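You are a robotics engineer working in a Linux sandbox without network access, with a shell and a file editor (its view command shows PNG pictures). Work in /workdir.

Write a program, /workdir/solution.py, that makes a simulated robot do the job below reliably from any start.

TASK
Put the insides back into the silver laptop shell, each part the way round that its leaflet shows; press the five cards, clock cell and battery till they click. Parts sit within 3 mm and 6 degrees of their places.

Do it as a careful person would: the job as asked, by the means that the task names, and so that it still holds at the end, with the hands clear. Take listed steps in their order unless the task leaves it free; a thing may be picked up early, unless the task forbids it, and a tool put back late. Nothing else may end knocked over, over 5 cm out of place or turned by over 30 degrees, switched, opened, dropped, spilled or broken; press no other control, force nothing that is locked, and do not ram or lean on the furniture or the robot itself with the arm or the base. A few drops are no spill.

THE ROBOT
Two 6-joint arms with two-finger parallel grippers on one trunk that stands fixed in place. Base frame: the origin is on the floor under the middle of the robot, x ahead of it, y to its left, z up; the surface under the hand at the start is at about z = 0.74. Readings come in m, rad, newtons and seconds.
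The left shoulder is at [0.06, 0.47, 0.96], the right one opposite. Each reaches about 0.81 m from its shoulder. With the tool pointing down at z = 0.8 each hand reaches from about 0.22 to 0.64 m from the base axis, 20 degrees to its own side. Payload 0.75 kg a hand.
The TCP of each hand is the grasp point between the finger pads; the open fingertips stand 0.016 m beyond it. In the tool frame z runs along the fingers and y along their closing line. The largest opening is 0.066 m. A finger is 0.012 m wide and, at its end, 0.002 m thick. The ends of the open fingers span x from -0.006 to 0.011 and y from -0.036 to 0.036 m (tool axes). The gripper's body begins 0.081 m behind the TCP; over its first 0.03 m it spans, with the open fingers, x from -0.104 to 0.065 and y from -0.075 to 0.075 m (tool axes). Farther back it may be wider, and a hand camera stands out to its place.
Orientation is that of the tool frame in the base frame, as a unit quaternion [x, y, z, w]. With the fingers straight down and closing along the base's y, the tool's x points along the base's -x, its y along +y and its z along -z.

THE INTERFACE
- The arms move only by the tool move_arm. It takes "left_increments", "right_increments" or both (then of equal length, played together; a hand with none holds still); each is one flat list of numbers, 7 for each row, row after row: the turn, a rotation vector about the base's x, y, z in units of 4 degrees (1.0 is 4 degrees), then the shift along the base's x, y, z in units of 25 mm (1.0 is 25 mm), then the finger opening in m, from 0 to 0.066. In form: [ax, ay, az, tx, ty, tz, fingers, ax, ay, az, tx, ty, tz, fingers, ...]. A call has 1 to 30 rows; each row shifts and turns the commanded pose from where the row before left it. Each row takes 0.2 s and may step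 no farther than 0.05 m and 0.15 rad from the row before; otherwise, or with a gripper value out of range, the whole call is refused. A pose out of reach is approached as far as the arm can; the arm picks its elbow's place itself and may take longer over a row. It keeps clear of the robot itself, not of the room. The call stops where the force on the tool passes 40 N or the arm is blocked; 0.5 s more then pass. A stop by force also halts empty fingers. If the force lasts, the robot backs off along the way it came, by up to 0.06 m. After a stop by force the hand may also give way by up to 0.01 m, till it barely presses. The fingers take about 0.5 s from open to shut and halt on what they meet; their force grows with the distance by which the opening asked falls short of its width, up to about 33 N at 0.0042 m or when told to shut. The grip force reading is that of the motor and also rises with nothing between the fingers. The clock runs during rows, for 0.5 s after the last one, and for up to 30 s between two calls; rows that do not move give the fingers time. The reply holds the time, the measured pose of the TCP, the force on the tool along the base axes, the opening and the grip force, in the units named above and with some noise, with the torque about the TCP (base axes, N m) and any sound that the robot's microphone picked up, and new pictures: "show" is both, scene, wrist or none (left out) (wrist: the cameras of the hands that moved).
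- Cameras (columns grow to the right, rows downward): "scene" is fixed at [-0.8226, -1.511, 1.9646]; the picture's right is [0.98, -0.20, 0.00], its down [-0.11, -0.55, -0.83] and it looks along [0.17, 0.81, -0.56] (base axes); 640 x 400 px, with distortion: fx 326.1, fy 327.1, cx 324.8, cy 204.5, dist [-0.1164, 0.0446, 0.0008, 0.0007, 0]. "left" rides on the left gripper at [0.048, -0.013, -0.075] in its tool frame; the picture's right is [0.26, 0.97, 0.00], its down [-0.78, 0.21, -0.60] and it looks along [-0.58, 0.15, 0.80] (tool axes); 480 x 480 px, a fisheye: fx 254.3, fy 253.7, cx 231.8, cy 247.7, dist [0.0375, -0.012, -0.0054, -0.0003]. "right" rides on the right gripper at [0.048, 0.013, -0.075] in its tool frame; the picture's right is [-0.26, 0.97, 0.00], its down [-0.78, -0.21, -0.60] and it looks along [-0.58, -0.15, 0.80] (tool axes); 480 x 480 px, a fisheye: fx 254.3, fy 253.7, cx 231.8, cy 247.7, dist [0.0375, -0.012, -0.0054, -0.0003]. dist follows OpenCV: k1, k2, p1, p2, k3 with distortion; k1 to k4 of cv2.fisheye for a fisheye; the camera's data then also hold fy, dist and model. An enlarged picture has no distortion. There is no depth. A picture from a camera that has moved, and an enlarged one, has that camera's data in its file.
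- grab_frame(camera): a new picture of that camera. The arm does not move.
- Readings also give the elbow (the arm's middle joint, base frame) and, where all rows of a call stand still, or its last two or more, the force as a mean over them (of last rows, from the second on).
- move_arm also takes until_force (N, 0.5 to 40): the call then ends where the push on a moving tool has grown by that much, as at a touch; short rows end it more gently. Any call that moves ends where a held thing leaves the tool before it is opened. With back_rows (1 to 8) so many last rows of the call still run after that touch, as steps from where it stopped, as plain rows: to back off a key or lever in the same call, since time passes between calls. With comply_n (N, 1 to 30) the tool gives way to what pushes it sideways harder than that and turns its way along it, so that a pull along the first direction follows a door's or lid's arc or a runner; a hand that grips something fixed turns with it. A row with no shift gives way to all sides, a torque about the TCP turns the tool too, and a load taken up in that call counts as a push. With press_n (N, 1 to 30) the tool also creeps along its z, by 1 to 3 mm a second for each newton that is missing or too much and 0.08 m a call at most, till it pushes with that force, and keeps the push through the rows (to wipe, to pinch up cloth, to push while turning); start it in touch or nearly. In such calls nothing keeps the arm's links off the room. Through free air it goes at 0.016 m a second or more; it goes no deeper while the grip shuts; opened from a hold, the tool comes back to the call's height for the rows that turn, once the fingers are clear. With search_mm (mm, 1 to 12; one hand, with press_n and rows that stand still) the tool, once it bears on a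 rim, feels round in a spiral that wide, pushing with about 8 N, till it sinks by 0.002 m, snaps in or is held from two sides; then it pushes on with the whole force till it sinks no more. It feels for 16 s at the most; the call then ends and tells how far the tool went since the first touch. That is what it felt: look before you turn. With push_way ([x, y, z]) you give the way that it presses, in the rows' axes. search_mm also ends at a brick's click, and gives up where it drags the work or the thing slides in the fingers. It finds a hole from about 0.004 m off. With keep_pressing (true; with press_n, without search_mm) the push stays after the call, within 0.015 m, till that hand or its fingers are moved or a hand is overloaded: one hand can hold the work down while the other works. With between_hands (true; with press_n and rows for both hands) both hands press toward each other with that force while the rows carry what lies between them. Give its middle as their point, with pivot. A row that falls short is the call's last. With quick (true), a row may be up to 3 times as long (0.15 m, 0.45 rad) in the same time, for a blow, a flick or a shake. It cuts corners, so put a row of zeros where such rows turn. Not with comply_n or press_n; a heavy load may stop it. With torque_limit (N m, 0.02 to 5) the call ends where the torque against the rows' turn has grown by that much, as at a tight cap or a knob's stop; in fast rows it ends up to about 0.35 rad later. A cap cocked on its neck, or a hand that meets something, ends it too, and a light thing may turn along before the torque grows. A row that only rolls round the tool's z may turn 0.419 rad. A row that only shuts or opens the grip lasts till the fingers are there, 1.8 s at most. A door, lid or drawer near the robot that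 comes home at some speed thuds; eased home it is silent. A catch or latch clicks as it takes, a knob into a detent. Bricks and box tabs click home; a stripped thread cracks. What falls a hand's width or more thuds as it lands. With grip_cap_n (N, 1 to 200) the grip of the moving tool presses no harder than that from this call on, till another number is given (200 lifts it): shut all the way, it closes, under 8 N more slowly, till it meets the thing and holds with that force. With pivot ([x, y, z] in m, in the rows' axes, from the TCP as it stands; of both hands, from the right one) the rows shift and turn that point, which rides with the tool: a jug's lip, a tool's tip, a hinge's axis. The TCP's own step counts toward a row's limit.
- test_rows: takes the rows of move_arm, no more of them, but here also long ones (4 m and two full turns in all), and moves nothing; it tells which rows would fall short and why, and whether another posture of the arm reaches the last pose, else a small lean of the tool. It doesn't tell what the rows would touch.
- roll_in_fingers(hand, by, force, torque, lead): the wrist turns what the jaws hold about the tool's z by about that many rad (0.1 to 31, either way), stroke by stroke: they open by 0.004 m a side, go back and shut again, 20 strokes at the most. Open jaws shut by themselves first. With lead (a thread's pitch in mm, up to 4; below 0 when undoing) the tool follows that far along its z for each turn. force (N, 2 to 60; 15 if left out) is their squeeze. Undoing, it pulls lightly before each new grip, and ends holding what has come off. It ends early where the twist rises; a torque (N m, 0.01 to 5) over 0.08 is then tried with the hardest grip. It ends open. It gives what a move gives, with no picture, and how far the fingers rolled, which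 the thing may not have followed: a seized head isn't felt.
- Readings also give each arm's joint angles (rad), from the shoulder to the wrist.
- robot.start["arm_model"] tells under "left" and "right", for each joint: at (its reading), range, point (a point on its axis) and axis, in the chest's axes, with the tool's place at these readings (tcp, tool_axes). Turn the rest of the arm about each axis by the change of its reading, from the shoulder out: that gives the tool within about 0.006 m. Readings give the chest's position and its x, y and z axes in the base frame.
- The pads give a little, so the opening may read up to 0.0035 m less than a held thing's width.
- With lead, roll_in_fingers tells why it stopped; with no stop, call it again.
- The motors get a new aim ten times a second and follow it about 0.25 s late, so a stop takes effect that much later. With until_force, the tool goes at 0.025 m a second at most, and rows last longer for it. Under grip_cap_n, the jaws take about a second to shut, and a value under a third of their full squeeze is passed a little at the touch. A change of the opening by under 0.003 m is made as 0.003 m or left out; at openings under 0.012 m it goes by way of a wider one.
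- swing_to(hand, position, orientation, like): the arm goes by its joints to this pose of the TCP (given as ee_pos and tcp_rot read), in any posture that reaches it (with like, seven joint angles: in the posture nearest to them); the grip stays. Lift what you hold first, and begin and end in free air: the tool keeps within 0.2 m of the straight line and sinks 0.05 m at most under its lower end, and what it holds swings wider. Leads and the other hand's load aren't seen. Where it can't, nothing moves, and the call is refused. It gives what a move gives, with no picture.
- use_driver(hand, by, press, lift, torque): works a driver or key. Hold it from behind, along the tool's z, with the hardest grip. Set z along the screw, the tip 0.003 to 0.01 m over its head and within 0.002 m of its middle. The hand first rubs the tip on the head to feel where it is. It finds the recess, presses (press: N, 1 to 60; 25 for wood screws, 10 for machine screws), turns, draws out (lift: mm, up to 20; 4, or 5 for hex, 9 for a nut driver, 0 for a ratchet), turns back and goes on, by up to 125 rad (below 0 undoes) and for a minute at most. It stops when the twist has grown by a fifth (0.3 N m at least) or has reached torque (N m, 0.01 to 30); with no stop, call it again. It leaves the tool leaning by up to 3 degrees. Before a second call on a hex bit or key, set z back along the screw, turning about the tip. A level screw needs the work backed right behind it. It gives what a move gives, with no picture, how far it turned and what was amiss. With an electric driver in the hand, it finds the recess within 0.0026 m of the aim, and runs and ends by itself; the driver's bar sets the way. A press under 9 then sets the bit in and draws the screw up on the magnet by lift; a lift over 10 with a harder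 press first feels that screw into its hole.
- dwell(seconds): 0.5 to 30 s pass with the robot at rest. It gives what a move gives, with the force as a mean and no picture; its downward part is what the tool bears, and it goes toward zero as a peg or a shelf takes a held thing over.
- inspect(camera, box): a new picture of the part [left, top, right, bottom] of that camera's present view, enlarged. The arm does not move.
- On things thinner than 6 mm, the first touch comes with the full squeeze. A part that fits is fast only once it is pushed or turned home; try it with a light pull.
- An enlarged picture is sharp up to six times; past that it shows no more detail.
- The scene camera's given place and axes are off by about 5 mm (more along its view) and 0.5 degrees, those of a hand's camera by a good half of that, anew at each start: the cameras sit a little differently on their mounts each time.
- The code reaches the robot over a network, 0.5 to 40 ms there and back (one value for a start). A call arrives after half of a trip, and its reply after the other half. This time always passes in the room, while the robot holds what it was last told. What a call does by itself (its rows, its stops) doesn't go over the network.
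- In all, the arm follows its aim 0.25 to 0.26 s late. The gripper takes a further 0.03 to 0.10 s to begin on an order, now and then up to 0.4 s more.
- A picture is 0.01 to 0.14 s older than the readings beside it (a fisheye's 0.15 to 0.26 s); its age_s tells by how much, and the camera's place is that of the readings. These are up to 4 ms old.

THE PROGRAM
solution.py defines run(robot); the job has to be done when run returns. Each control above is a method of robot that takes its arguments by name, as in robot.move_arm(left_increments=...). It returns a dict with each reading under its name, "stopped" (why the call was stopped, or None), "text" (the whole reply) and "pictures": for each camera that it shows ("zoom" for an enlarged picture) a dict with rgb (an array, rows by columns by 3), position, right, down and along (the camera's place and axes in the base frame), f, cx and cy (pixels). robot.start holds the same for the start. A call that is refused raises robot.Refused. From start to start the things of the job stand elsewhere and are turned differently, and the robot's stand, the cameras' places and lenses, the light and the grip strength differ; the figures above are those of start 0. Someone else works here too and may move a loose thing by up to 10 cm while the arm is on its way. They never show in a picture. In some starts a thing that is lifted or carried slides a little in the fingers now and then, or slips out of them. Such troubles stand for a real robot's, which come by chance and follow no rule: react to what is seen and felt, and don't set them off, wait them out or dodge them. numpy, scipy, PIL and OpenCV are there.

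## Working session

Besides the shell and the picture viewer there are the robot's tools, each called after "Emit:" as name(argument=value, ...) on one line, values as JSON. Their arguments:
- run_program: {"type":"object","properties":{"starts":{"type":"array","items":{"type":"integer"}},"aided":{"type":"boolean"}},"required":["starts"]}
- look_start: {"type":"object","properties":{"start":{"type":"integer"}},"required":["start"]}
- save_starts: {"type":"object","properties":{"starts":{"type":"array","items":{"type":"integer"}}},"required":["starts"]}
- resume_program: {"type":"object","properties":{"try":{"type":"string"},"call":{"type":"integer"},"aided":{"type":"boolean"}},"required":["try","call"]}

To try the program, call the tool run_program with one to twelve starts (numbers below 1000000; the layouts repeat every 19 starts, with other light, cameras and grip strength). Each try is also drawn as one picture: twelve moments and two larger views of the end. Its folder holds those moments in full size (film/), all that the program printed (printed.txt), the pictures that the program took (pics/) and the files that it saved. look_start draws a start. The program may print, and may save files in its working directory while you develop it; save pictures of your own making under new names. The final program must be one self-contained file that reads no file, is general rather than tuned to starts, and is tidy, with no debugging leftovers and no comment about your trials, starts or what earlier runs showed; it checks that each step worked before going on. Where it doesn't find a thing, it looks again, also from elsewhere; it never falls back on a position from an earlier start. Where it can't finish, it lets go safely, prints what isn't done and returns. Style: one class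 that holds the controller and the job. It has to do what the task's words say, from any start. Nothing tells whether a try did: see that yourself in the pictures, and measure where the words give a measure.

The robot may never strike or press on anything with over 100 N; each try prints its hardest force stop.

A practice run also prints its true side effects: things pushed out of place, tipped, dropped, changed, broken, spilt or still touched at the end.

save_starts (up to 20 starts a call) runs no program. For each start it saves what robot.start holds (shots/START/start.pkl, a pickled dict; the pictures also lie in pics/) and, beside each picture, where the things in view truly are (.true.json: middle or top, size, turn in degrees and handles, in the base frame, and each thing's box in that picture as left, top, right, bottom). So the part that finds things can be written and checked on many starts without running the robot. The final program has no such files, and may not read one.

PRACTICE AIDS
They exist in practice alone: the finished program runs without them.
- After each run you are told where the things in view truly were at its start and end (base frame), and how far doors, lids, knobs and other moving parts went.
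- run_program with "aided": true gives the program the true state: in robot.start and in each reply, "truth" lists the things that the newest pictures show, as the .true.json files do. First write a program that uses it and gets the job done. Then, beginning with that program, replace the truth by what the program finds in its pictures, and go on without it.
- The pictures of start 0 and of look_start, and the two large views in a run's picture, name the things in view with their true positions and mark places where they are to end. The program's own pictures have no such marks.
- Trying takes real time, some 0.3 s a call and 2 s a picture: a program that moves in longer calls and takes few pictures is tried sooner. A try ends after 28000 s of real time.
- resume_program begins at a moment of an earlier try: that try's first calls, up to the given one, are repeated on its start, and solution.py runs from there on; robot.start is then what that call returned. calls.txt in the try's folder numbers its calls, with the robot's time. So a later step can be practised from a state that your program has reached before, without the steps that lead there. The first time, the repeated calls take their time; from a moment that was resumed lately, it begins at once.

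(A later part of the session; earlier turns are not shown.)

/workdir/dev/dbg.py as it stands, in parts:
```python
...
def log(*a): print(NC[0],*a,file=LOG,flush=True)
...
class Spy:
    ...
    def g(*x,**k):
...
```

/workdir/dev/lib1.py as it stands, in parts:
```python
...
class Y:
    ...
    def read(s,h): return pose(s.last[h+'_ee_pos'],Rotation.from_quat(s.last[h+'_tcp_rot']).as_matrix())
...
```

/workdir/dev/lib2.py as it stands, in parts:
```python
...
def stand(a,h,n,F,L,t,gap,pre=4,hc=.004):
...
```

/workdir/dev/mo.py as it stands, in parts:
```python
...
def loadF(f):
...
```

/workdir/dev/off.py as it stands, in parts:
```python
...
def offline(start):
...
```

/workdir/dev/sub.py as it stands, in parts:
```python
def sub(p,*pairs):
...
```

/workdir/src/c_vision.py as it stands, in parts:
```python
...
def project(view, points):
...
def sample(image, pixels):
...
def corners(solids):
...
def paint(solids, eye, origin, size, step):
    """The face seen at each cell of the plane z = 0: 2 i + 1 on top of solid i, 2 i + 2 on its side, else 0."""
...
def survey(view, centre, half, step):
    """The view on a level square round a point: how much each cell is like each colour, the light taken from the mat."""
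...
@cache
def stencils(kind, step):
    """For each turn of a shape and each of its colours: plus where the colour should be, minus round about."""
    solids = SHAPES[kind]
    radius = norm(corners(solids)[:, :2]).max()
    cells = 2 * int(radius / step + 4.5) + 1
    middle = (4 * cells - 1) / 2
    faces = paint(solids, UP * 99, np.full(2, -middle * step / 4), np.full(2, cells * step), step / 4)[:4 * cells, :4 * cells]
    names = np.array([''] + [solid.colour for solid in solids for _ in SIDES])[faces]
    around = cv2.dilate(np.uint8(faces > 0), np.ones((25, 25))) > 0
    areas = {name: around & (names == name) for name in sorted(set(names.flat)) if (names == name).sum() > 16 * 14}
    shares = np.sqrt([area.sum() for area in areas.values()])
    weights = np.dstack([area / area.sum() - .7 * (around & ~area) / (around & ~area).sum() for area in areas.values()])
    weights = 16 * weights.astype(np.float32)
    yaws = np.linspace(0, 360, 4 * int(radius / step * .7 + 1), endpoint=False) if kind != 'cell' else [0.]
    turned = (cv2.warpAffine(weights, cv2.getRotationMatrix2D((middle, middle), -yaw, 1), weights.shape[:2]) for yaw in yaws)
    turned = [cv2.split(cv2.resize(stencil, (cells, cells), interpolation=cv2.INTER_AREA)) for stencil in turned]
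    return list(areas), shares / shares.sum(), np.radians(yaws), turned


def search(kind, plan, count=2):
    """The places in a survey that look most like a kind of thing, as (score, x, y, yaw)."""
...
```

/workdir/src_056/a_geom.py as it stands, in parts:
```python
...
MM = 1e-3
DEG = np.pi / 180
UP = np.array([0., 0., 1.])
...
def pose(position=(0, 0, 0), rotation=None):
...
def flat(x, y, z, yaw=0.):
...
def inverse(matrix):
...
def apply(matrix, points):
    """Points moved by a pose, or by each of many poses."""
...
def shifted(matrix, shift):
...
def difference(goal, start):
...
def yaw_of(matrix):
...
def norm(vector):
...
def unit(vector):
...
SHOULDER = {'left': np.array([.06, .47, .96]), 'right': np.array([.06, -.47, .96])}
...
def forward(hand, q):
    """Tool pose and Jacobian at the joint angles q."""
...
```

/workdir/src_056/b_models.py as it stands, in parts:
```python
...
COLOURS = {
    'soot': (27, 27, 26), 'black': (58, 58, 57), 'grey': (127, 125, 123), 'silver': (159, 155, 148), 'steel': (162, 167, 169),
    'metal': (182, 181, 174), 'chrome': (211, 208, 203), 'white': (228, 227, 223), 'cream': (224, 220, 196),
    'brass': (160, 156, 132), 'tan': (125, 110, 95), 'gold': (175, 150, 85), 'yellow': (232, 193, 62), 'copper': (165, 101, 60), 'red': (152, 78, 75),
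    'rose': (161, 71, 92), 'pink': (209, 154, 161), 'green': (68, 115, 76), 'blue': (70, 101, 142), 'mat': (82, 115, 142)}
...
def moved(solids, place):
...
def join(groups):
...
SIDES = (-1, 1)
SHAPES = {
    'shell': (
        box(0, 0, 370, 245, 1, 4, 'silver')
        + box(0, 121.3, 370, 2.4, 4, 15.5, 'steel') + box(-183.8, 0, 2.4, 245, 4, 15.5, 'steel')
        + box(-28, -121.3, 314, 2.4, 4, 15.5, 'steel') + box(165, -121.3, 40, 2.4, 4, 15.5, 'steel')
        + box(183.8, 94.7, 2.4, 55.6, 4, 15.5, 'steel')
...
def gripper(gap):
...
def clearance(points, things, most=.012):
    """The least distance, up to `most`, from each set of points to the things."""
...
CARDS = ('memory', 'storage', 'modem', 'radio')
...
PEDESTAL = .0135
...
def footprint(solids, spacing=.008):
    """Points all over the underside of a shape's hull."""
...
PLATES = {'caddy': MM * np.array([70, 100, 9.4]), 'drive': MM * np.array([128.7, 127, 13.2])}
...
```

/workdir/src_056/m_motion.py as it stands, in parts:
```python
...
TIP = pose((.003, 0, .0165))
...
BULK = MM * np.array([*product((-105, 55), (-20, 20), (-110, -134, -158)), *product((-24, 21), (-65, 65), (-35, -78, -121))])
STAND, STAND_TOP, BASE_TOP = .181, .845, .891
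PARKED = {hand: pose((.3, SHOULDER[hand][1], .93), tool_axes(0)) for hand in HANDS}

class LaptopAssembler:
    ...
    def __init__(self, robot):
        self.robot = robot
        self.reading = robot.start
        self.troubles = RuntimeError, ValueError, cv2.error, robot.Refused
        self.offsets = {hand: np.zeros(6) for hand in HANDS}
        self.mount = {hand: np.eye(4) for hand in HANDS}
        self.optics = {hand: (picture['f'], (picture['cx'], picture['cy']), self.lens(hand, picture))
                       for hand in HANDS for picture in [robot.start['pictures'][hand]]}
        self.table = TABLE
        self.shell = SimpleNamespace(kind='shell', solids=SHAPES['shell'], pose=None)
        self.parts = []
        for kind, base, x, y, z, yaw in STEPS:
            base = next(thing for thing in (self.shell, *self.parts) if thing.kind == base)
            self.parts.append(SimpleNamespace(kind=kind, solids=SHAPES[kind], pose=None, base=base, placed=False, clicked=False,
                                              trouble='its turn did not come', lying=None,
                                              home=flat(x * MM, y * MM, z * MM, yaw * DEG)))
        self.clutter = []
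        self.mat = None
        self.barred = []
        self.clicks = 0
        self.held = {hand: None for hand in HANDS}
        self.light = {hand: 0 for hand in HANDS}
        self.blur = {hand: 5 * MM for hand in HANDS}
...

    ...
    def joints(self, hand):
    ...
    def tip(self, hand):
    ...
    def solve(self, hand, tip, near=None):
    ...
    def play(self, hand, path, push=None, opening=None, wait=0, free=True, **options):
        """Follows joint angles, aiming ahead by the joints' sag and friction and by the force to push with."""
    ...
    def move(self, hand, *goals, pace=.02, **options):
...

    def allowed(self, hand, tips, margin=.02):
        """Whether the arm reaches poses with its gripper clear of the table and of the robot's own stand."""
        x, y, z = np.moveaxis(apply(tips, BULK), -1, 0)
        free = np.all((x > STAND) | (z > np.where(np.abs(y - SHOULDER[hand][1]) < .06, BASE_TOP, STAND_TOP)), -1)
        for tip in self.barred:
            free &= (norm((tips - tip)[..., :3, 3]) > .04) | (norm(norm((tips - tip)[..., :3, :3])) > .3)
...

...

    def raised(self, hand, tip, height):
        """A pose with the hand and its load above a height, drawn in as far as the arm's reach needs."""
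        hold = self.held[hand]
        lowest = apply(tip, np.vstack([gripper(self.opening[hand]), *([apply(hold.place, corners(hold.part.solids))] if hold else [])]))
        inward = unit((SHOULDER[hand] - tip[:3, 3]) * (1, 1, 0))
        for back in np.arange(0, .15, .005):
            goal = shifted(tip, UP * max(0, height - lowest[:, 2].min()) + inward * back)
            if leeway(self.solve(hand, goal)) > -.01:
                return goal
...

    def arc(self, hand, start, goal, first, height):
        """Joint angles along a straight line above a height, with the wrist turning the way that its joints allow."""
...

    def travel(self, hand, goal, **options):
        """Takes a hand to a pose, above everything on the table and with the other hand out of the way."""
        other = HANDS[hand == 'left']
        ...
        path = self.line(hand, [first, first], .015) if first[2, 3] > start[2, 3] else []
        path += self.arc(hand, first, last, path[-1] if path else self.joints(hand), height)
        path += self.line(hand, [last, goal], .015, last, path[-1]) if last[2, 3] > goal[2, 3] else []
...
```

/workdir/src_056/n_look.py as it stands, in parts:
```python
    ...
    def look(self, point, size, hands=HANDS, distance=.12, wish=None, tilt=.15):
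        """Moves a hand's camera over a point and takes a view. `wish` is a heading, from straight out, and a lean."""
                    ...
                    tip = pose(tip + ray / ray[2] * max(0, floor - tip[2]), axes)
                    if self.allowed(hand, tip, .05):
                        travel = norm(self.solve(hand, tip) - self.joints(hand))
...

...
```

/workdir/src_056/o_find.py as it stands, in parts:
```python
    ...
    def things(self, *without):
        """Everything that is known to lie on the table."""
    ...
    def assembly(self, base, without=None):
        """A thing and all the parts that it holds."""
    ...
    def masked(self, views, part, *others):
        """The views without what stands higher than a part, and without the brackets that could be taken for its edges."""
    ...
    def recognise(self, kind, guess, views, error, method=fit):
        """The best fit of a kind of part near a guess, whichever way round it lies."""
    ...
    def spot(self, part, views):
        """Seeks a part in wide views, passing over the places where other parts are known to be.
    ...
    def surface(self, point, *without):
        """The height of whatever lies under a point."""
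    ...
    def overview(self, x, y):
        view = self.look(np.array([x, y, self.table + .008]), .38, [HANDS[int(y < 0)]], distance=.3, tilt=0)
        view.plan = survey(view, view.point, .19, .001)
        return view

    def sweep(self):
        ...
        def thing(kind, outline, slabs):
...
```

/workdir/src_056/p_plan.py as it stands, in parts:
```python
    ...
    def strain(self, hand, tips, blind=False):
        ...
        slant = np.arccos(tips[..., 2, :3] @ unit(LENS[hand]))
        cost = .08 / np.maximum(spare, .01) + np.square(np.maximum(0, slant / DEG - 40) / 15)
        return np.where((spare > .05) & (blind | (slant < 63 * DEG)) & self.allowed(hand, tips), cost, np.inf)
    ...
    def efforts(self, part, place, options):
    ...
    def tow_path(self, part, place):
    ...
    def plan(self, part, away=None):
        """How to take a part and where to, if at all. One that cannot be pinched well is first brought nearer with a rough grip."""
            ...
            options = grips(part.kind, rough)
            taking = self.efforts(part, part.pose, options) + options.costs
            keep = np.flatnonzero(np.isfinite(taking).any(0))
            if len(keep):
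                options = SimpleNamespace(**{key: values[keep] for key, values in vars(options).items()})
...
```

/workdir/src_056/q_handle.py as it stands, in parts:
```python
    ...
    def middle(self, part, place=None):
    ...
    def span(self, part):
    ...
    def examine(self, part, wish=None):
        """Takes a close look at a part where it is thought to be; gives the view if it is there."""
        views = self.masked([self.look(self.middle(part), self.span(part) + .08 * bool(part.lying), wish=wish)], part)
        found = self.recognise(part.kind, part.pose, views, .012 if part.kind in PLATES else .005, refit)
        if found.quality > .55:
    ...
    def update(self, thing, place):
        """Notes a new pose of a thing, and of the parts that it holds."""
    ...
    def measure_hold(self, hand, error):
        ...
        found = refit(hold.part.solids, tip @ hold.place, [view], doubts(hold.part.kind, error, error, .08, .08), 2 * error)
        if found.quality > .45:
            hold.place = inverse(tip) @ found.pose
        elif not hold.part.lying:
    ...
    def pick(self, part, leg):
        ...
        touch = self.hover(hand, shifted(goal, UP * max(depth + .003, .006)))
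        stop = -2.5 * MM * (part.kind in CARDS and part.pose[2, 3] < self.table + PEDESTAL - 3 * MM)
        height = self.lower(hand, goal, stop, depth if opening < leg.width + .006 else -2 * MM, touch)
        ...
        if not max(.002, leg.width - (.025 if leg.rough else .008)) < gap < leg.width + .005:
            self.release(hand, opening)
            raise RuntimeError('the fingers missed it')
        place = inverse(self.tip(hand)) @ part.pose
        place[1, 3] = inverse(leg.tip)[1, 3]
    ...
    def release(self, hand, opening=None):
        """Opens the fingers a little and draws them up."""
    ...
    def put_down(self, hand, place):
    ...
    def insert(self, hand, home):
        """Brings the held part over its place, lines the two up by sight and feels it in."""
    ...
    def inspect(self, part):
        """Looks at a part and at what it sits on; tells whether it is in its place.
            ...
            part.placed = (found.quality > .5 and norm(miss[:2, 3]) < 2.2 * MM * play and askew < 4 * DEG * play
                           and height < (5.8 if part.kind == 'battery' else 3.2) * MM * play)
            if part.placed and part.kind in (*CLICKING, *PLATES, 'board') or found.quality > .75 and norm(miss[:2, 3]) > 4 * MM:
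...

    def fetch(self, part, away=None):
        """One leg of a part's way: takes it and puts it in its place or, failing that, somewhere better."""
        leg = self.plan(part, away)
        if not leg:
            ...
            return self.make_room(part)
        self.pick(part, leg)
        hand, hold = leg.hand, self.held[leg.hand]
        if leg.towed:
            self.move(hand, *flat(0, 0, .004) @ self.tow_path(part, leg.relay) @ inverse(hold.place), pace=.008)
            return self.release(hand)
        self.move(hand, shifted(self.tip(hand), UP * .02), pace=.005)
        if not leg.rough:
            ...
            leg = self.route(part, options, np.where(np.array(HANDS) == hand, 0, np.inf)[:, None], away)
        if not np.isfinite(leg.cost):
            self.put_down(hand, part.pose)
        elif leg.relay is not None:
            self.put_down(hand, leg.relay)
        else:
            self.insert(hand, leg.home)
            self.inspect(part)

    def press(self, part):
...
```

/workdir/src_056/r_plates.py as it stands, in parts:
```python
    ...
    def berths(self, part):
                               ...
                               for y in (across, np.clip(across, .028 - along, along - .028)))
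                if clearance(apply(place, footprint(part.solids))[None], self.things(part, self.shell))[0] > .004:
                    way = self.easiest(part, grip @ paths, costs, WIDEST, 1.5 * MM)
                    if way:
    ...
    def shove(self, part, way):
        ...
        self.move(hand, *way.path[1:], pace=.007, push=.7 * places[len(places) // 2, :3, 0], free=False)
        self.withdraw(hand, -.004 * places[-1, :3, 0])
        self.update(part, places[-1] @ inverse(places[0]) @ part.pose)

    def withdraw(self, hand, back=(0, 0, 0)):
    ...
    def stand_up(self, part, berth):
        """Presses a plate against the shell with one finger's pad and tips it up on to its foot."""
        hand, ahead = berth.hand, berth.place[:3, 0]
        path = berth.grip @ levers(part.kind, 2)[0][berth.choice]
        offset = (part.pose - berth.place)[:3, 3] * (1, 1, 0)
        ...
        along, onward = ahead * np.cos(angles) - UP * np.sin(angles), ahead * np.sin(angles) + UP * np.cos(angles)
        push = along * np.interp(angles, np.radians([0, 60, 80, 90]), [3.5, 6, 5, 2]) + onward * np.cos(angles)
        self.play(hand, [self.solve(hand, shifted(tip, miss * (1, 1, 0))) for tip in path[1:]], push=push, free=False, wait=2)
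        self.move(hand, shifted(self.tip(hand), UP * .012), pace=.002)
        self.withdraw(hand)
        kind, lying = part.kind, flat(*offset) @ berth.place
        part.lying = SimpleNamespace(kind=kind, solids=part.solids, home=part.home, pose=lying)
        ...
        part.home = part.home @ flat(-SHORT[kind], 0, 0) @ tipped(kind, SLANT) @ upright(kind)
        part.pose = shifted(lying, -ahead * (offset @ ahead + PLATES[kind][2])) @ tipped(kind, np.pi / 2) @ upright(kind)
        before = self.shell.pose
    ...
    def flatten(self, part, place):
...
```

```bash
cd /workdir && cat > /tmp/e1.py <<'EOF'
exec(open('dev/sub.py').read())
sub('src/m_motion.py',
'''    def allowed(self, hand, tips, margin=.02):
        """Whether the arm reaches poses with its gripper clear of the table and of the robot's own stand."""
        x, y, z = np.moveaxis(apply(tips, BULK), -1, 0)
        free = np.all((x > STAND) | (z > np.where(np.abs(y - SHOULDER[hand][1]) < .06, BASE_TOP, STAND_TOP)), -1)
        for tip''',
'''    def headroom(self, hand, tips):
        """How far the gripper keeps from the robot's own stand, as a share of a safe distance."""
        x, y, z = np.moveaxis(apply(tips, BULK), -1, 0)
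        top = np.where(np.abs(y - SHOULDER[hand][1]) < .06, BASE_TOP, STAND_TOP)
        return np.minimum(np.maximum((x - STAND) / .02, (z - top) / .04).min(-1), 1)

    def allowed(self, hand, tips, margin=.02):
        """Whether the arm reaches poses with its gripper clear of the table and of the robot's own stand."""
        free = self.headroom(hand, tips) > 0
        for tip''',
'''    def raised(self, hand, tip, height):
        """A pose with the hand and its load above a height, drawn in as far as the arm's reach needs."""
        hold = self.held[hand]
        lowest = apply(tip, np.vstack([gripper(self.opening[hand]), *([apply(hold.place, corners(hold.part.solids))] if hold else [])]))
        inward = unit((SHOULDER[hand] - tip[:3, 3]) * (1, 1, 0))
        for back in np.arange(0, .15, .005):
            goal = shifted(tip, UP * max(0, height - lowest[:, 2].min()) + inward * back)
''',
'''    def bulk(self, hand, tips):
        """Points of a hand and of its load at some poses."""
        hold = self.held[hand]
        load = [apply(hold.place, corners(hold.part.solids))] if hold else []
        return apply(tips, np.vstack([gripper(self.opening[hand]), *load]))

    def brushes(self, hand, tips):
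        """Whether a hand or its load would come near the leaflet at some poses."""
        return clearance(self.bulk(hand, tips), [thing for thing in self.clutter if thing.kind == 'leaflet']) < .012

    def raised(self, hand, tip, height):
        """A pose with the hand and its load above a height, drawn in as far as the arm's reach needs."""
        rise = max(0, height - self.bulk(hand, tip)[:, 2].min())
        inward = unit((SHOULDER[hand] - tip[:3, 3]) * (1, 1, 0))
        for back in np.arange(0, .15, .005):
            goal = shifted(tip, UP * rise + inward * back)
''',
'''    def travel(self, hand, goal, **options):
''',
'''    def crossing(self, hand, start, goal, first, height):
        """An arc or, where the leaflet stands in its way, three of them by way of poses with the arm drawn in."""
        path = self.arc(hand, start, goal, first, height)
        if self.brushes(hand, np.array([forward(hand, q + self.offsets[hand])[0] @ TIP for q in path])).any():
            stops = [self.raised(hand, forward(hand, np.r_[q[0], TUCKED, q[5]])[0] @ TIP, height) for q in (first, path[-1])]
            path = [first]
            for before, after in pairwise([start, *stops, goal]):
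                path += self.arc(hand, before, after, path[-1], height)
        return path

    def travel(self, hand, goal, **options):
''',
"path += self.arc(hand, first, last, path[-1] if path else self.joints(hand), height)",
"path += self.crossing(hand, first, last, path[-1] if path else self.joints(hand), height)",
"PARKED = {", "TUCKED = .38, 1.95, 0, .8\nPARKED = {",
"trouble='its turn did not come', lying=None,", "trouble='its turn did not come', lying=None, shunned=[], misses=0,")
sub('src/n_look.py',
"if self.allowed(hand, tip, .05):", "if self.allowed(hand, tip, .05) and not self.brushes(hand, tip[None])[0]:")
sub('src/p_plan.py',
"cost = .08 / np.maximum(spare, .01) + np.square(np.maximum(0, slant / DEG - 40) / 15)",
"cost = .08 / np.maximum(spare, .01) + np.square(np.maximum(0, slant / DEG - 40) / 15) + 5 * np.square(1 - self.headroom(hand, tips))",
"""            taking = self.efforts(part, part.pose, options) + options.costs
""",
"""            taking = self.efforts(part, part.pose, options) + options.costs
            taking += sum(2.5 * np.exp(-np.square(options.tips - tip).sum((1, 2)) / .2) for tip in part.shunned)
""")
sub('src/q_handle.py',
"""        if found.quality > .45:
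            hold.place""",
"""        change = difference(found.pose, tip @ hold.place)
        if found.quality > (.33 if norm(change[:3]) < 2.5 * MM and norm(change[3:]) < 5 * DEG else .45):
            hold.place""",
"stop = -2.5 * MM * (part.kind in CARDS and part.pose[2, 3] < self.table + PEDESTAL - 3 * MM)",
"stop = -2.5 * MM * min(2, part.misses + (part.kind in CARDS and part.pose[2, 3] < self.table + PEDESTAL - 3 * MM))",
"""            self.release(hand, opening)
            raise RuntimeError('the fingers missed it')
""",
"""            part.misses += 1
            self.release(hand, opening)
            raise RuntimeError('the fingers missed it')
        part.misses = 0
""",
"and height < (5.8 if part.kind == 'battery' else 3.2) * MM * play)", "and (height < 3.2 * MM * play or part.kind == 'battery'))",
"""        self.pick(part, leg)
        hand, hold = leg.hand, self.held[leg.hand]
""",
"""        part.shunned.append(leg.tip)
        self.pick(part, leg)
        hand, hold = leg.hand, self.held[leg.hand]
""",
"""            self.move(hand, *flat(0, 0, .004) @ self.tow_path(part, leg.relay) @ inverse(hold.place), pace=.008)
            return self.release(hand)
""",
"""            self.move(hand, *flat(0, 0, .004) @ self.tow_path(part, leg.relay) @ inverse(hold.place), pace=.008)
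            return self.release(hand)
""")
sub('src/r_plates.py',
"""        self.withdraw(hand, -.004 * places[-1, :3, 0])
        self.update(part, places[-1] @ inverse(places[0]) @ part.pose)
""",
"""        reached = places[norm(way.path[1:, :3, 3] - self.tip(hand)[:3, 3]).argmin()]
        self.withdraw(hand, -.004 * reached[:3, 0])
        self.update(part, reached @ inverse(places[0]) @ part.pose)
""")
EOF
python3 /tmp/e1.py; cat > /tmp/t.py <<'EOF'
exec(open('dev/off.py').read())
for T in [(.38,1.95,0,.8),(.3,1.7,0,1.15),(.25,1.65,0,1.25),(.3,1.6,0,1.25)]:
    t=forward('right',np.r_[0,T,0])[0]@TIP;print(T,t[:3,3]-SHOULDER['right']*[1,1,0],t[:3,2])
# where were the plates stood up, in the shell's frame
import re
for f in sorted(glob.glob('runs/*/log.txt')):
    L=open(f).read().split('\n');r=f.rsplit('/',1)[0]
    for i,l in enumerate(L):
        if '> stand_up' in l:
            st=sorted(glob.glob(r+'/state*.pkl'));n=int(l.split()[0]);st=[s for s in st if int(s[-8:-4])<=n]
            if not st: continue
            d,_=pickle.load(open(st[-1],'rb'));k=l.split()[-1];p=[p for p in d['parts'] if p.kind==k]
            if not p or p[0].pose is None: continue
            m=inverse(d['shell'].pose)@p[0].pose
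            nxt=[x for x in L[i+1:i+120] if '   at ' in x or 'SETBACK' in x or 'pinch' in x][:3]
            print(r[5:],n,k,np.round(m[:2,3]*1e3),round(yaw_of(m)/DEG),[x[:70].split(' ',1)[1].strip() for x in nxt])
EOF
python3 /tmp/t.py | cut -c1-230
```

```text
(0.38, 1.95, 0, 0.8) [0.38 0.   0.79] [ 0.01  0.   -1.  ]
(0.3, 1.7, 0, 1.15) [0.41 0.   0.89] [-0.01  0.   -1.  ]
(0.25, 1.65, 0, 1.25) [0.41 0.   0.92] [-0.01  0.   -1.  ]
(0.3, 1.6, 0, 1.25) [0.43 0.   0.92] [-0.01  0.   -1.  ]
046_start3 699 caddy [-220.  -14.] 0 ['at [347.7 186.1 -2.3 | 0.3 0.1 -93.3] ([0.354, 0.185, 0.775], 87', 'pinch gap 8.9 F 33.4', 'SETBACK in insert it is not in the fingers as it should be']
046_start3 883 drive [249. -47.] 180 ['at [301.7 -193.6 0.4 | -0.5 0.1 87.3] ([0.309, -0.193, 0.804], 8', 'pinch gap 12.2 F 33.4', 'at [360.2 -148.8 8.0 | -2.3 -3.0 80.7] ([0.363, -0.15, 0.755], -']
048_start0 946 caddy [220. -50.] -180 ['at [453.9 219.8 0.3 | 0.0 -0.0 -84.6] ([0.444, 0.218, 0.775], 95', 'pinch gap 8.6 F 33.2', 'at [329.9 16.2 4.5 | 0.1 0.0 6.3] ([0.32, 0.015, 0.779], -175.0,']
048_start0 1024 drive [-249.   50.] 0 ['at [395.1 -162.0 0.4 | 0.0 0.0 95.2] ([0.383, -0.163, 0.804], 9', 'pinch gap 12.0 F 33.2', 'at [331.6 6.8 3.9 | -0.1 -0.1 4.3] ([0.321, 0.005, 0.808], -172']
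048_start1 778 caddy [-220.  -10.] 0 ['at [447.7 270.4 1.0 | -0.0 -0.0 -93.3] ([0.445, 0.273, 0.775], 8', 'pinch gap 8.7 F 33.0', 'at [395.7 227.0 8.5 | 3.3 4.4 -90.2] ([0.393, 0.228, 0.752], -90']
048_start1 842 drive [249. -97.] 180 ['at [351.4 -102.2 0.7 | 0.0 0.0 88.0] ([0.351, -0.101, 0.804], -9', 'pinch gap 12.2 F 33.0', 'at [456.5 -59.0 3.7 | 0.1 0.3 87.6] ([0.456, -0.057, 0.751], -92']
048_start5 759 caddy [-220.  -11.] 0 ['at [424.5 183.0 0.7 | 0.0 -0.0 -92.5] ([0.426, 0.184, 0.775], 88', 'pinch gap 8.7 F 32.9', 'at [358.8 140.7 8.2 | 3.5 4.5 -92.2] ([0.36, 0.141, 0.752], -92.']
048_start5 867 drive [249. -74.] 180 ['at [336.8 -192.1 0.8 | 0.0 0.0 87.3] ([0.34, -0.191, 0.804], -92', 'pinch gap 12.0 F 33.2', 'at [415.1 -151.4 3.4 | -0.0 0.2 86.8] ([0.417, -0.15, 0.751], -9']
048_start7 938 caddy [-220.    2.] 0 ['at [393.2 230.3 -0.2 | 0.1 0.1 -90.3] ([0.397, 0.227, 0.775], 90', 'pinch gap 9.0 F 29.7', 'at [271.1 -219.9 -1.4 | 0.0 -0.1 -179.5] ([0.272, -0.223, 0.747]']
048_start7 1025 drive [249. -61.] -180 ['at [316.9 -147.3 -0.3 | -0.0 0.0 90.2] ([0.318, -0.15, 0.804],', 'pinch gap 12.2 F 30.2', 'at [391.6 -95.1 2.4 | -0.1 0.3 89.4] ([0.393, -0.099, 0.751], -']
055_start2 729 caddy [220.  58.] -180 ['at [298.5 173.0 -0.1 | 0.0 -0.0 -91.7] ([0.303, 0.173, 0.775], 8', 'pinch gap 8.7 F 27.6', 'at [283.2 -15.1 3.6 | 0.1 -0.0 178.7] ([0.282, -0.015, 0.779], -']
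055_start2 913 drive [-249.  -11.] 0 ['at [380.9 -183.3 -0.0 | 0.0 -0.0 88.9] ([0.38, -0.184, 0.804], 8', 'pinch gap 12.2 F 27.9', 'at [289.0 28.6 6.7 | 0.1 -0.1 178.3] ([0.29, 0.028, 0.808], -142']
055_start4 633 caddy [-220.  -10.] 0 ['at [346.5 242.6 -0.0 | -0.1 -0.1 -86.1] ([0.349, 0.24, 0.775], 9', 'pinch gap 8.6 F 33.6', 'at [291.5 -240.5 -0.5 | -0.1 -0.3 -22.1] ([0.292, -0.242, 0.747]']
055_start4 728 drive [249. -61.] 180 ['at [321.0 -136.2 0.1 | -0.0 0.0 94.1] ([0.31, -0.14, 0.804], -86', 'pinch gap 12.2 F 32.8', 'at [379.6 -79.7 7.3 | 2.6 3.4 92.3] ([0.381, -0.082, 0.755], -88']
056_start10 851 caddy [-220.  -22.] 0 ['at [320.8 230.1 0.5 | -0.0 0.0 -95.4] ([0.317, 0.232, 0.775], 85', 'pinch gap 8.8 F 33.0', 'at [247.1 -275.7 -0.1 | 0.2 -0.1 93.4] ([0.248, -0.274, 0.747],']
056_start10 995 drive [249. -61.] -180 ['at [246.4 -136.0 0.6 | -0.0 0.0 85.0] ([0.239, -0.203, 0.747],', 'SETBACK in pick it has moved', 'at [238.9 -204.5 0.1 | 0.2 -0.3 85.2] ([0.239, -0.203, 0.747],']
056_start11 1035 caddy [-220.  -11.] 0 ['at [370.1 327.4 0.2 | -0.0 -0.0 -86.6] ([0.37, 0.322, 0.775], 9', 'pinch gap 8.7 F 33.4', 'at [302.2 -168.2 -0.5 | -0.1 0.2 87.2] ([0.295, -0.172, 0.747],']
056_start11 1089 drive [249. -98.] -180 ['at [293.2 -53.3 0.3 | -0.0 -0.0 92.8] ([0.293, -0.056, 0.804],', 'pinch gap 12.2 F 33.6', 'at [409.0 -0.5 8.4 | -2.1 -3.4 86.7] ([0.402, -0.006, 0.755], -']
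056_start12 797 caddy [-220.  -10.] 0 ['at [382.3 319.6 0.5 | 0.0 0.0 -92.2] ([0.378, 0.319, 0.775], 88.', 'pinch gap 8.7 F 32.8', 'at [310.4 -149.4 -1.1 | 0.2 0.3 92.2] ([0.308, -0.149, 0.747], -']
056_start12 853 drive [249. -49.] 180 ['at [313.1 -58.5 0.3 | 0.0 -0.0 88.3] ([0.31, -0.058, 0.804], 89.', 'pinch gap 12.2 F 33.1', 'at [364.6 -2.8 3.1 | 0.1 0.2 87.7] ([0.362, -0.003, 0.751], -92.']
056_start3 622 caddy [-220.  -23.] 0 ['at [349.1 186.7 0.4 | -0.1 -0.1 -93.0] ([0.355, 0.186, 0.775], 8', 'pinch gap 8.6 F 33.5', 'at [292.3 -333.5 0.2 | 0.0 -0.0 76.9] ([0.294, -0.334, 0.747], -']
056_start3 681 drive [249. -38.] 180 ['at [306.4 -189.8 0.3 | 0.0 0.0 87.5] ([0.31, -0.191, 0.804], 87.', 'pinch gap 12.2 F 33.4', 'at [353.4 -143.7 2.9 | -0.2 0.4 86.7] ([0.357, -0.145, 0.751], -']
056_start6 626 caddy [-220.  -59.] 0 ['at [375.3 123.9 0.4 | 0.0 0.0 -88.6] ([0.37, 0.128, 0.775], 92.0', 'pinch gap 8.7 F 32.9', 'at [352.5 -337.5 -0.7 | -0.2 0.1 82.1] ([0.352, -0.334, 0.747],']
056_start6 677 drive [249. -86.] -180 ['at [351.8 -252.9 0.4 | 0.0 0.0 90.6] ([0.352, -0.249, 0.804], 91', 'pinch gap 12.2 F 33.2', 'at [442.7 -212.7 3.1 | -0.1 0.5 90.3] ([0.441, -0.208, 0.751], -']
056_start8 681 caddy [-232.  -61.] -2 ['at [275.5 168.1 -0.3 | -0.0 -0.0 -87.1] ([0.278, 0.166, 0.775],', 'pinch gap 8.8 F 33.1', 'at [291.8 -313.2 -1.3 | 0.0 0.3 87.4] ([0.289, -0.315, 0.747], -']
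056_start8 737 drive [249. -61.] 180 ['at [287.2 -210.5 -0.1 | 0.0 0.0 92.6] ([0.287, -0.211, 0.804], 9', 'pinch gap 12.1 F 33.1', 'at [354.4 -148.3 2.3 | -0.2 0.2 92.1] ([0.354, -0.151, 0.751], -']
056_start9 889 caddy [-220.  -59.] 0 ['at [369.5 222.1 0.4 | -0.0 -0.0 -89.3] ([0.362, 0.223, 0.775], 9', 'pinch gap 8.6 F 33.0', 'at [321.3 -252.1 0.1 | -0.1 -0.1 -15.1] ([0.316, -0.251, 0.747],']
056_start9 998 drive [249.  34.] 180 ['SETBACK in stand_up out of reach', 'at [447.8 -213.4 -1.0 | -0.0 -0.3 -88.8] ([0.378, -0.309, 0.747', 'SETBACK in stand_up out of reach']
056_start9 1003 drive [252.  18.] 0 ['SETBACK in stand_up out of reach', 'at [447.8 -213.0 -1.1 | -0.2 -0.5 -88.8] ([0.378, -0.309, 0.747', 'SETBACK in stand_up out of reach']
056_start9 1008 drive [252.  15.] 0 ['SETBACK in stand_up out of reach', 'at [382.6 -310.1 0.8 | 0.1 0.0 25.7] ([0.378, -0.309, 0.747], -', 'at [470.6 -220.6 0.6 | -0.2 -0.0 80.9] ([0.465, -0.219, 0.747],']
056_start9 1039 drive [249. -26.] 180 ['at [404.4 -154.7 0.5 | -0.0 -0.0 90.9] ([0.397, -0.229, 0.747],', 'pinch gap 0.0 F 25.7', 'SETBACK in pick the fingers missed it']
```

```bash
cd /workdir && cat > /tmp/e2.py <<'EOF'
exec(open('dev/sub.py').read())
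sub('src/m_motion.py', "TUCKED = .38, 1.95, 0, .8", "TUCKED = .3, 1.85, 0, 1",
"        self.barred = []\n", "        self.barred = []\n        self.tried_berths = []\n")
sub('src/q_handle.py',
'''        views = self.masked([self.look(self.middle(part), self.span(part) + .08 * bool(part.lying), wish=wish)], part)
        found''',
'''        views = self.masked([self.look(self.middle(part), self.span(part) + .12 * bool(part.lying), wish=wish)], part)
        if part.lying and self.recognise(part.lying.kind, part.lying.pose, views, .012, refit).quality > .7:
            self.flatten(part, part.lying.pose)
        found''',
'''    def fetch(self, part, away=None):
        """One leg of a part's way: takes it and puts it in its place or, failing that, somewhere better."""
''',
'''    def fetch(self, part, away=None):
        """One leg of a part's way. A grip with which that does not work out is shunned from then on."""
''',
'''        self.pick(part, leg)
        hand, hold = leg.hand, self.held[leg.hand]
''',
'''        self.pick(part, leg)
        if self.deliver(part, leg, away):
            part.shunned.pop()

    def deliver(self, part, leg, away):
        """Puts the held part in its place or, failing that, somewhere better; tells whether it got there."""
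        hand, hold = leg.hand, self.held[leg.hand]
''',
"            return self.release(hand)\n", "            self.release(hand)\n            return True\n",
'''        if not np.isfinite(leg.cost):
            self.put_down(hand, part.pose)
        elif leg.relay is not None:
            self.put_down(hand, leg.relay)
        else:
            self.insert(hand, leg.home)
            self.inspect(part)
''',
'''        if np.isfinite(leg.cost) and leg.relay is None:
            self.insert(hand, leg.home)
            return self.inspect(part)
        self.put_down(hand, part.pose if leg.relay is None else leg.relay)
        return leg.relay is not None
''')
sub('src/r_plates.py',
'''                if clearance(apply(place, footprint(part.solids))[None], self.things(part, self.shell))[0] > .004:
''',
'''                tries = sum(norm((place - tried)[:3, 3]) < .04 for kind, tried in self.tried_berths if kind == part.kind)
                if tries < 3 and clearance(apply(place, footprint(part.solids))[None], self.things(part, self.shell))[0] > .004:
''',
'''        """Presses a plate against the shell with one finger's pad and tips it up on to its foot."""
        hand, ahead = berth.hand, berth.place[:3, 0]
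''',
'''        """Presses a plate against the shell with one finger's pad, harder with each try, and tips it up on to its foot."""
        hand, ahead, (length, _, thickness) = berth.hand, berth.place[:3, 0], PLATES[part.kind]
        vigour = min(1.6, 1 + .3 * sum(kind == part.kind for kind, _ in self.tried_berths))
        self.tried_berths.append((part.kind, berth.place))
''',
'''[3.5, 6, 5, 2]) + onward * np.cos(angles)
        self.play(hand, [self.solve(hand, shifted(tip, miss * (1, 1, 0))) for tip in path[1:]], push=push, free=False, wait=2)
''',
'''[3.5, 6, 5, 2]) + onward * np.cos(angles)
        rim = self.surface(apply(berth.place, (length / 2 + MM, 0, 0)), part) - self.table
        shifts = miss * (1, 1, 0) + ahead * np.maximum(0, thickness * np.sin(angles) - rim * np.abs(np.tan(angles)))
        self.play(hand, [self.solve(hand, shifted(*step)) for step in zip(path[1:], shifts)], push=vigour * push, free=False, wait=2)
''',
"-ahead * (offset @ ahead + PLATES[kind][2])", "-ahead * (offset @ ahead + thickness)")
sub('src/c_vision.py',
'''@cache
def stencils(''',
'''def discount(plan, eye, things):
    """Makes what a survey shows of known things count as background."""
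    solids = join(moved(thing.solids, flat(0, 0, -plan.origin[2]) @ thing.pose) for thing in things)
    cells = len(plan.seen)
    faces = paint(solids, eye - UP * plan.origin[2], plan.origin[:2], np.full(2, cells * plan.step), plan.step)[:cells, :cells]
    colours = np.array([-1] + [list(COLOURS).index(solid.colour) for solid in solids for _ in SIDES])[faces]
    known = np.max([np.float32(plan.likeness[name]) * cv2.dilate(np.uint8(colours == index), np.ones((5, 5)))
                    for index, name in enumerate(COLOURS)], 0)
    for name in COLOURS:
        plan.likeness[name] *= np.where(known > 0, np.clip(.25 + 3 * (plan.likeness[name] - known), .25, 1), 1)
    plan.likeness[''] = np.maximum(plan.likeness[''], np.float16(known))


@cache
def stencils(''')
sub('src/o_find.py',
"""        view.plan = survey(view, view.point, .19, .001)
""",
"""        view.plan = survey(view, view.point, .19, .001)
        discount(view.plan, view.camera[:3, 3], self.assembly(self.shell))
""")
EOF
python3 /tmp/e2.py; cat > /tmp/t.py <<'EOF'
import sys
sys.argv=sys.argv[:1]
exec(open('dev/mo.py').read().split("if __name__")[0])
import time
def restore(run,n):
    st=[s for s in sorted(glob.glob(run+'/state*.pkl')) if int(s[-8:-4])<=n][-1]
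    a=offline(0);d,_=pickle.load(open(st,'rb'));vars(a).update(d)
    for p in a.parts: p.solids=SHAPES[p.kind];vars(p).setdefault('shunned',[]);vars(p).setdefault('misses',0)
    return a
a=restore('runs/056_start10',552);V,n,shell,truth=loadF('runs/056_start10/V0552.pkl')
print([ (t['name'],t['centre'],t['yaw'],t['tilt']) for t in truth if 'modem' in t['name']])
p=[p for p in a.parts if p.kind=='modem'][0]
for disc in (0,1):
    t=time.time()
    for v in V:
        v.plan=survey(v,v.point,.19,.001)
        if disc: discount(v.plan,v.camera[:3,3],a.assembly(a.shell))
    print(time.time()-t)
    c=sorted([c for v in V for c in search('modem',v.plan)],reverse=True)[:5];print(np.round(c,3))
    p.pose=None;print(a.spot(p,V),p.pose)
EOF
python3 /tmp/t.py; grep -n 'modem' runs/056_start10/log.txt | head; tail -5 runs/056_start10/printed.txt
```

```text
[]
1.7368559837341309
[[ 0.42  0.49 -0.34  4.71]
 [ 0.41  0.47 -0.34  4.71]
 [ 0.33  0.47 -0.34  4.71]
 [ 0.31  0.38 -0.22  4.71]
 [ 0.31  0.38 -0.23  3.14]]
False None
3.6838135719299316
[[ 0.42  0.49 -0.34  4.71]
 [ 0.41  0.47 -0.34  4.71]
 [ 0.33  0.3  -0.06  5.76]
 [ 0.33  0.47 -0.34  4.71]
 [ 0.31  0.38 -0.22  4.71]]
True [[ 0.83  0.55  0.    0.3 ]
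 [-0.55  0.83  0.   -0.06]
 [-0.   -0.    1.    0.75]
 [ 0.    0.    0.    1.  ]]
20:80  > spot modem
239:495 STATE modem t=846 cpu=61
241:497    route modem c8.7 right w22 tip[-0.   0.  -0.3] lean0 RELAY [287.7 -33.7 4.6 | 0.0 0.0 -5.0] 
242:497  > pick modem
243:499      fit modem q0.93 n783 [-0.7 0.2 -1.6 | 0.1 0.1 -0.1] z12.4
246:506      fit modem q0.88 n615 [-0.3 0.0 -0.1 | 0.6 -0.0 0.2] z30.7
247:506    route modem c8.4 right w22 tip[-0.9 -0.  -0.3] lean-0 RELAY [287.7 -33.7 4.6 | 0.0 0.0 -5.0] 
254:512 STATE modem t=895 cpu=70
255:516  > spot modem
268:552  > spot modem
WATCHDOG
t=3215 NOT DONE: [('modem', 'it was not found'), ('drive', 'it would not go into its place')]
```

```bash
cd /workdir && cat >> dev/mo.py <<'EOF'
def restore(run,n):
    st=[s for s in sorted(glob.glob(run+'/state*.pkl')) if int(s[-8:-4])<=n][-1]
    a=offline(0);d,_=pickle.load(open(st,'rb'));vars(a).update(d)
    for p in a.parts: p.solids=SHAPES[p.kind];vars(p).setdefault('shunned',[]);vars(p).setdefault('misses',0)
    return a
EOF
cat > /tmp/t.py <<'EOF'
__name__='x'
exec(open('dev/mo.py').read())
a=restore('runs/056_start10',552);V,n,shell,truth=loadF('runs/056_start10/V0552.pkl')
rows=[]
for v in V:
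    if norm(v.point[:2]-(.3,-.06))>.2: continue
    v.plan=survey(v,v.point,.19,.001);before={k:x.copy() for k,x in v.plan.likeness.items()};discount(v.plan,v.camera[:3,3],a.assembly(a.shell))
    line=np.arange(-.19,.19,.001);im=sample(v.image,project(v,v.point+np.dstack([*np.meshgrid(line,line),np.zeros((len(line),len(line)))])))
    im=np.uint8(np.clip(np.exp(im[...,:3])-14,0,255))
    L=v.plan.likeness;g=lambda *k:np.uint8(255*np.dstack([np.float32(L[x]) for x in k]))
    rows.append(np.hstack([im,g('red','white','black'),g('','','')]))
    print(search('modem',v.plan))
cv2.imwrite('/tmp/a.png',np.vstack(rows)[...,::-1])
EOF
python3 /tmp/t.py
```

```text
[(np.float64(0.3304639794610197), np.float64(0.2985), np.float64(-0.0635), np.float64(5.759586531581287)), (np.float64(0.31179533238635104), np.float64(0.3805), np.float64(-0.2195), np.float64(4.71238898038469))]
[(np.float64(0.30224358098450416), np.float64(0.3705), np.float64(-0.21949999999999997), np.float64(4.71238898038469)), (np.float64(0.28288873555560257), np.float64(0.3745), np.float64(-0.22949999999999998), np.float64(3.141592653589793))]
[(np.float64(0.21864291754034837), np.float64(0.2385), np.float64(0.0685), np.float64(3.4033920413889427)), (np.float64(0.20843860813893522), np.float64(0.3705), np.float64(0.07050000000000001), np.float64(4.71238898038469))]
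```

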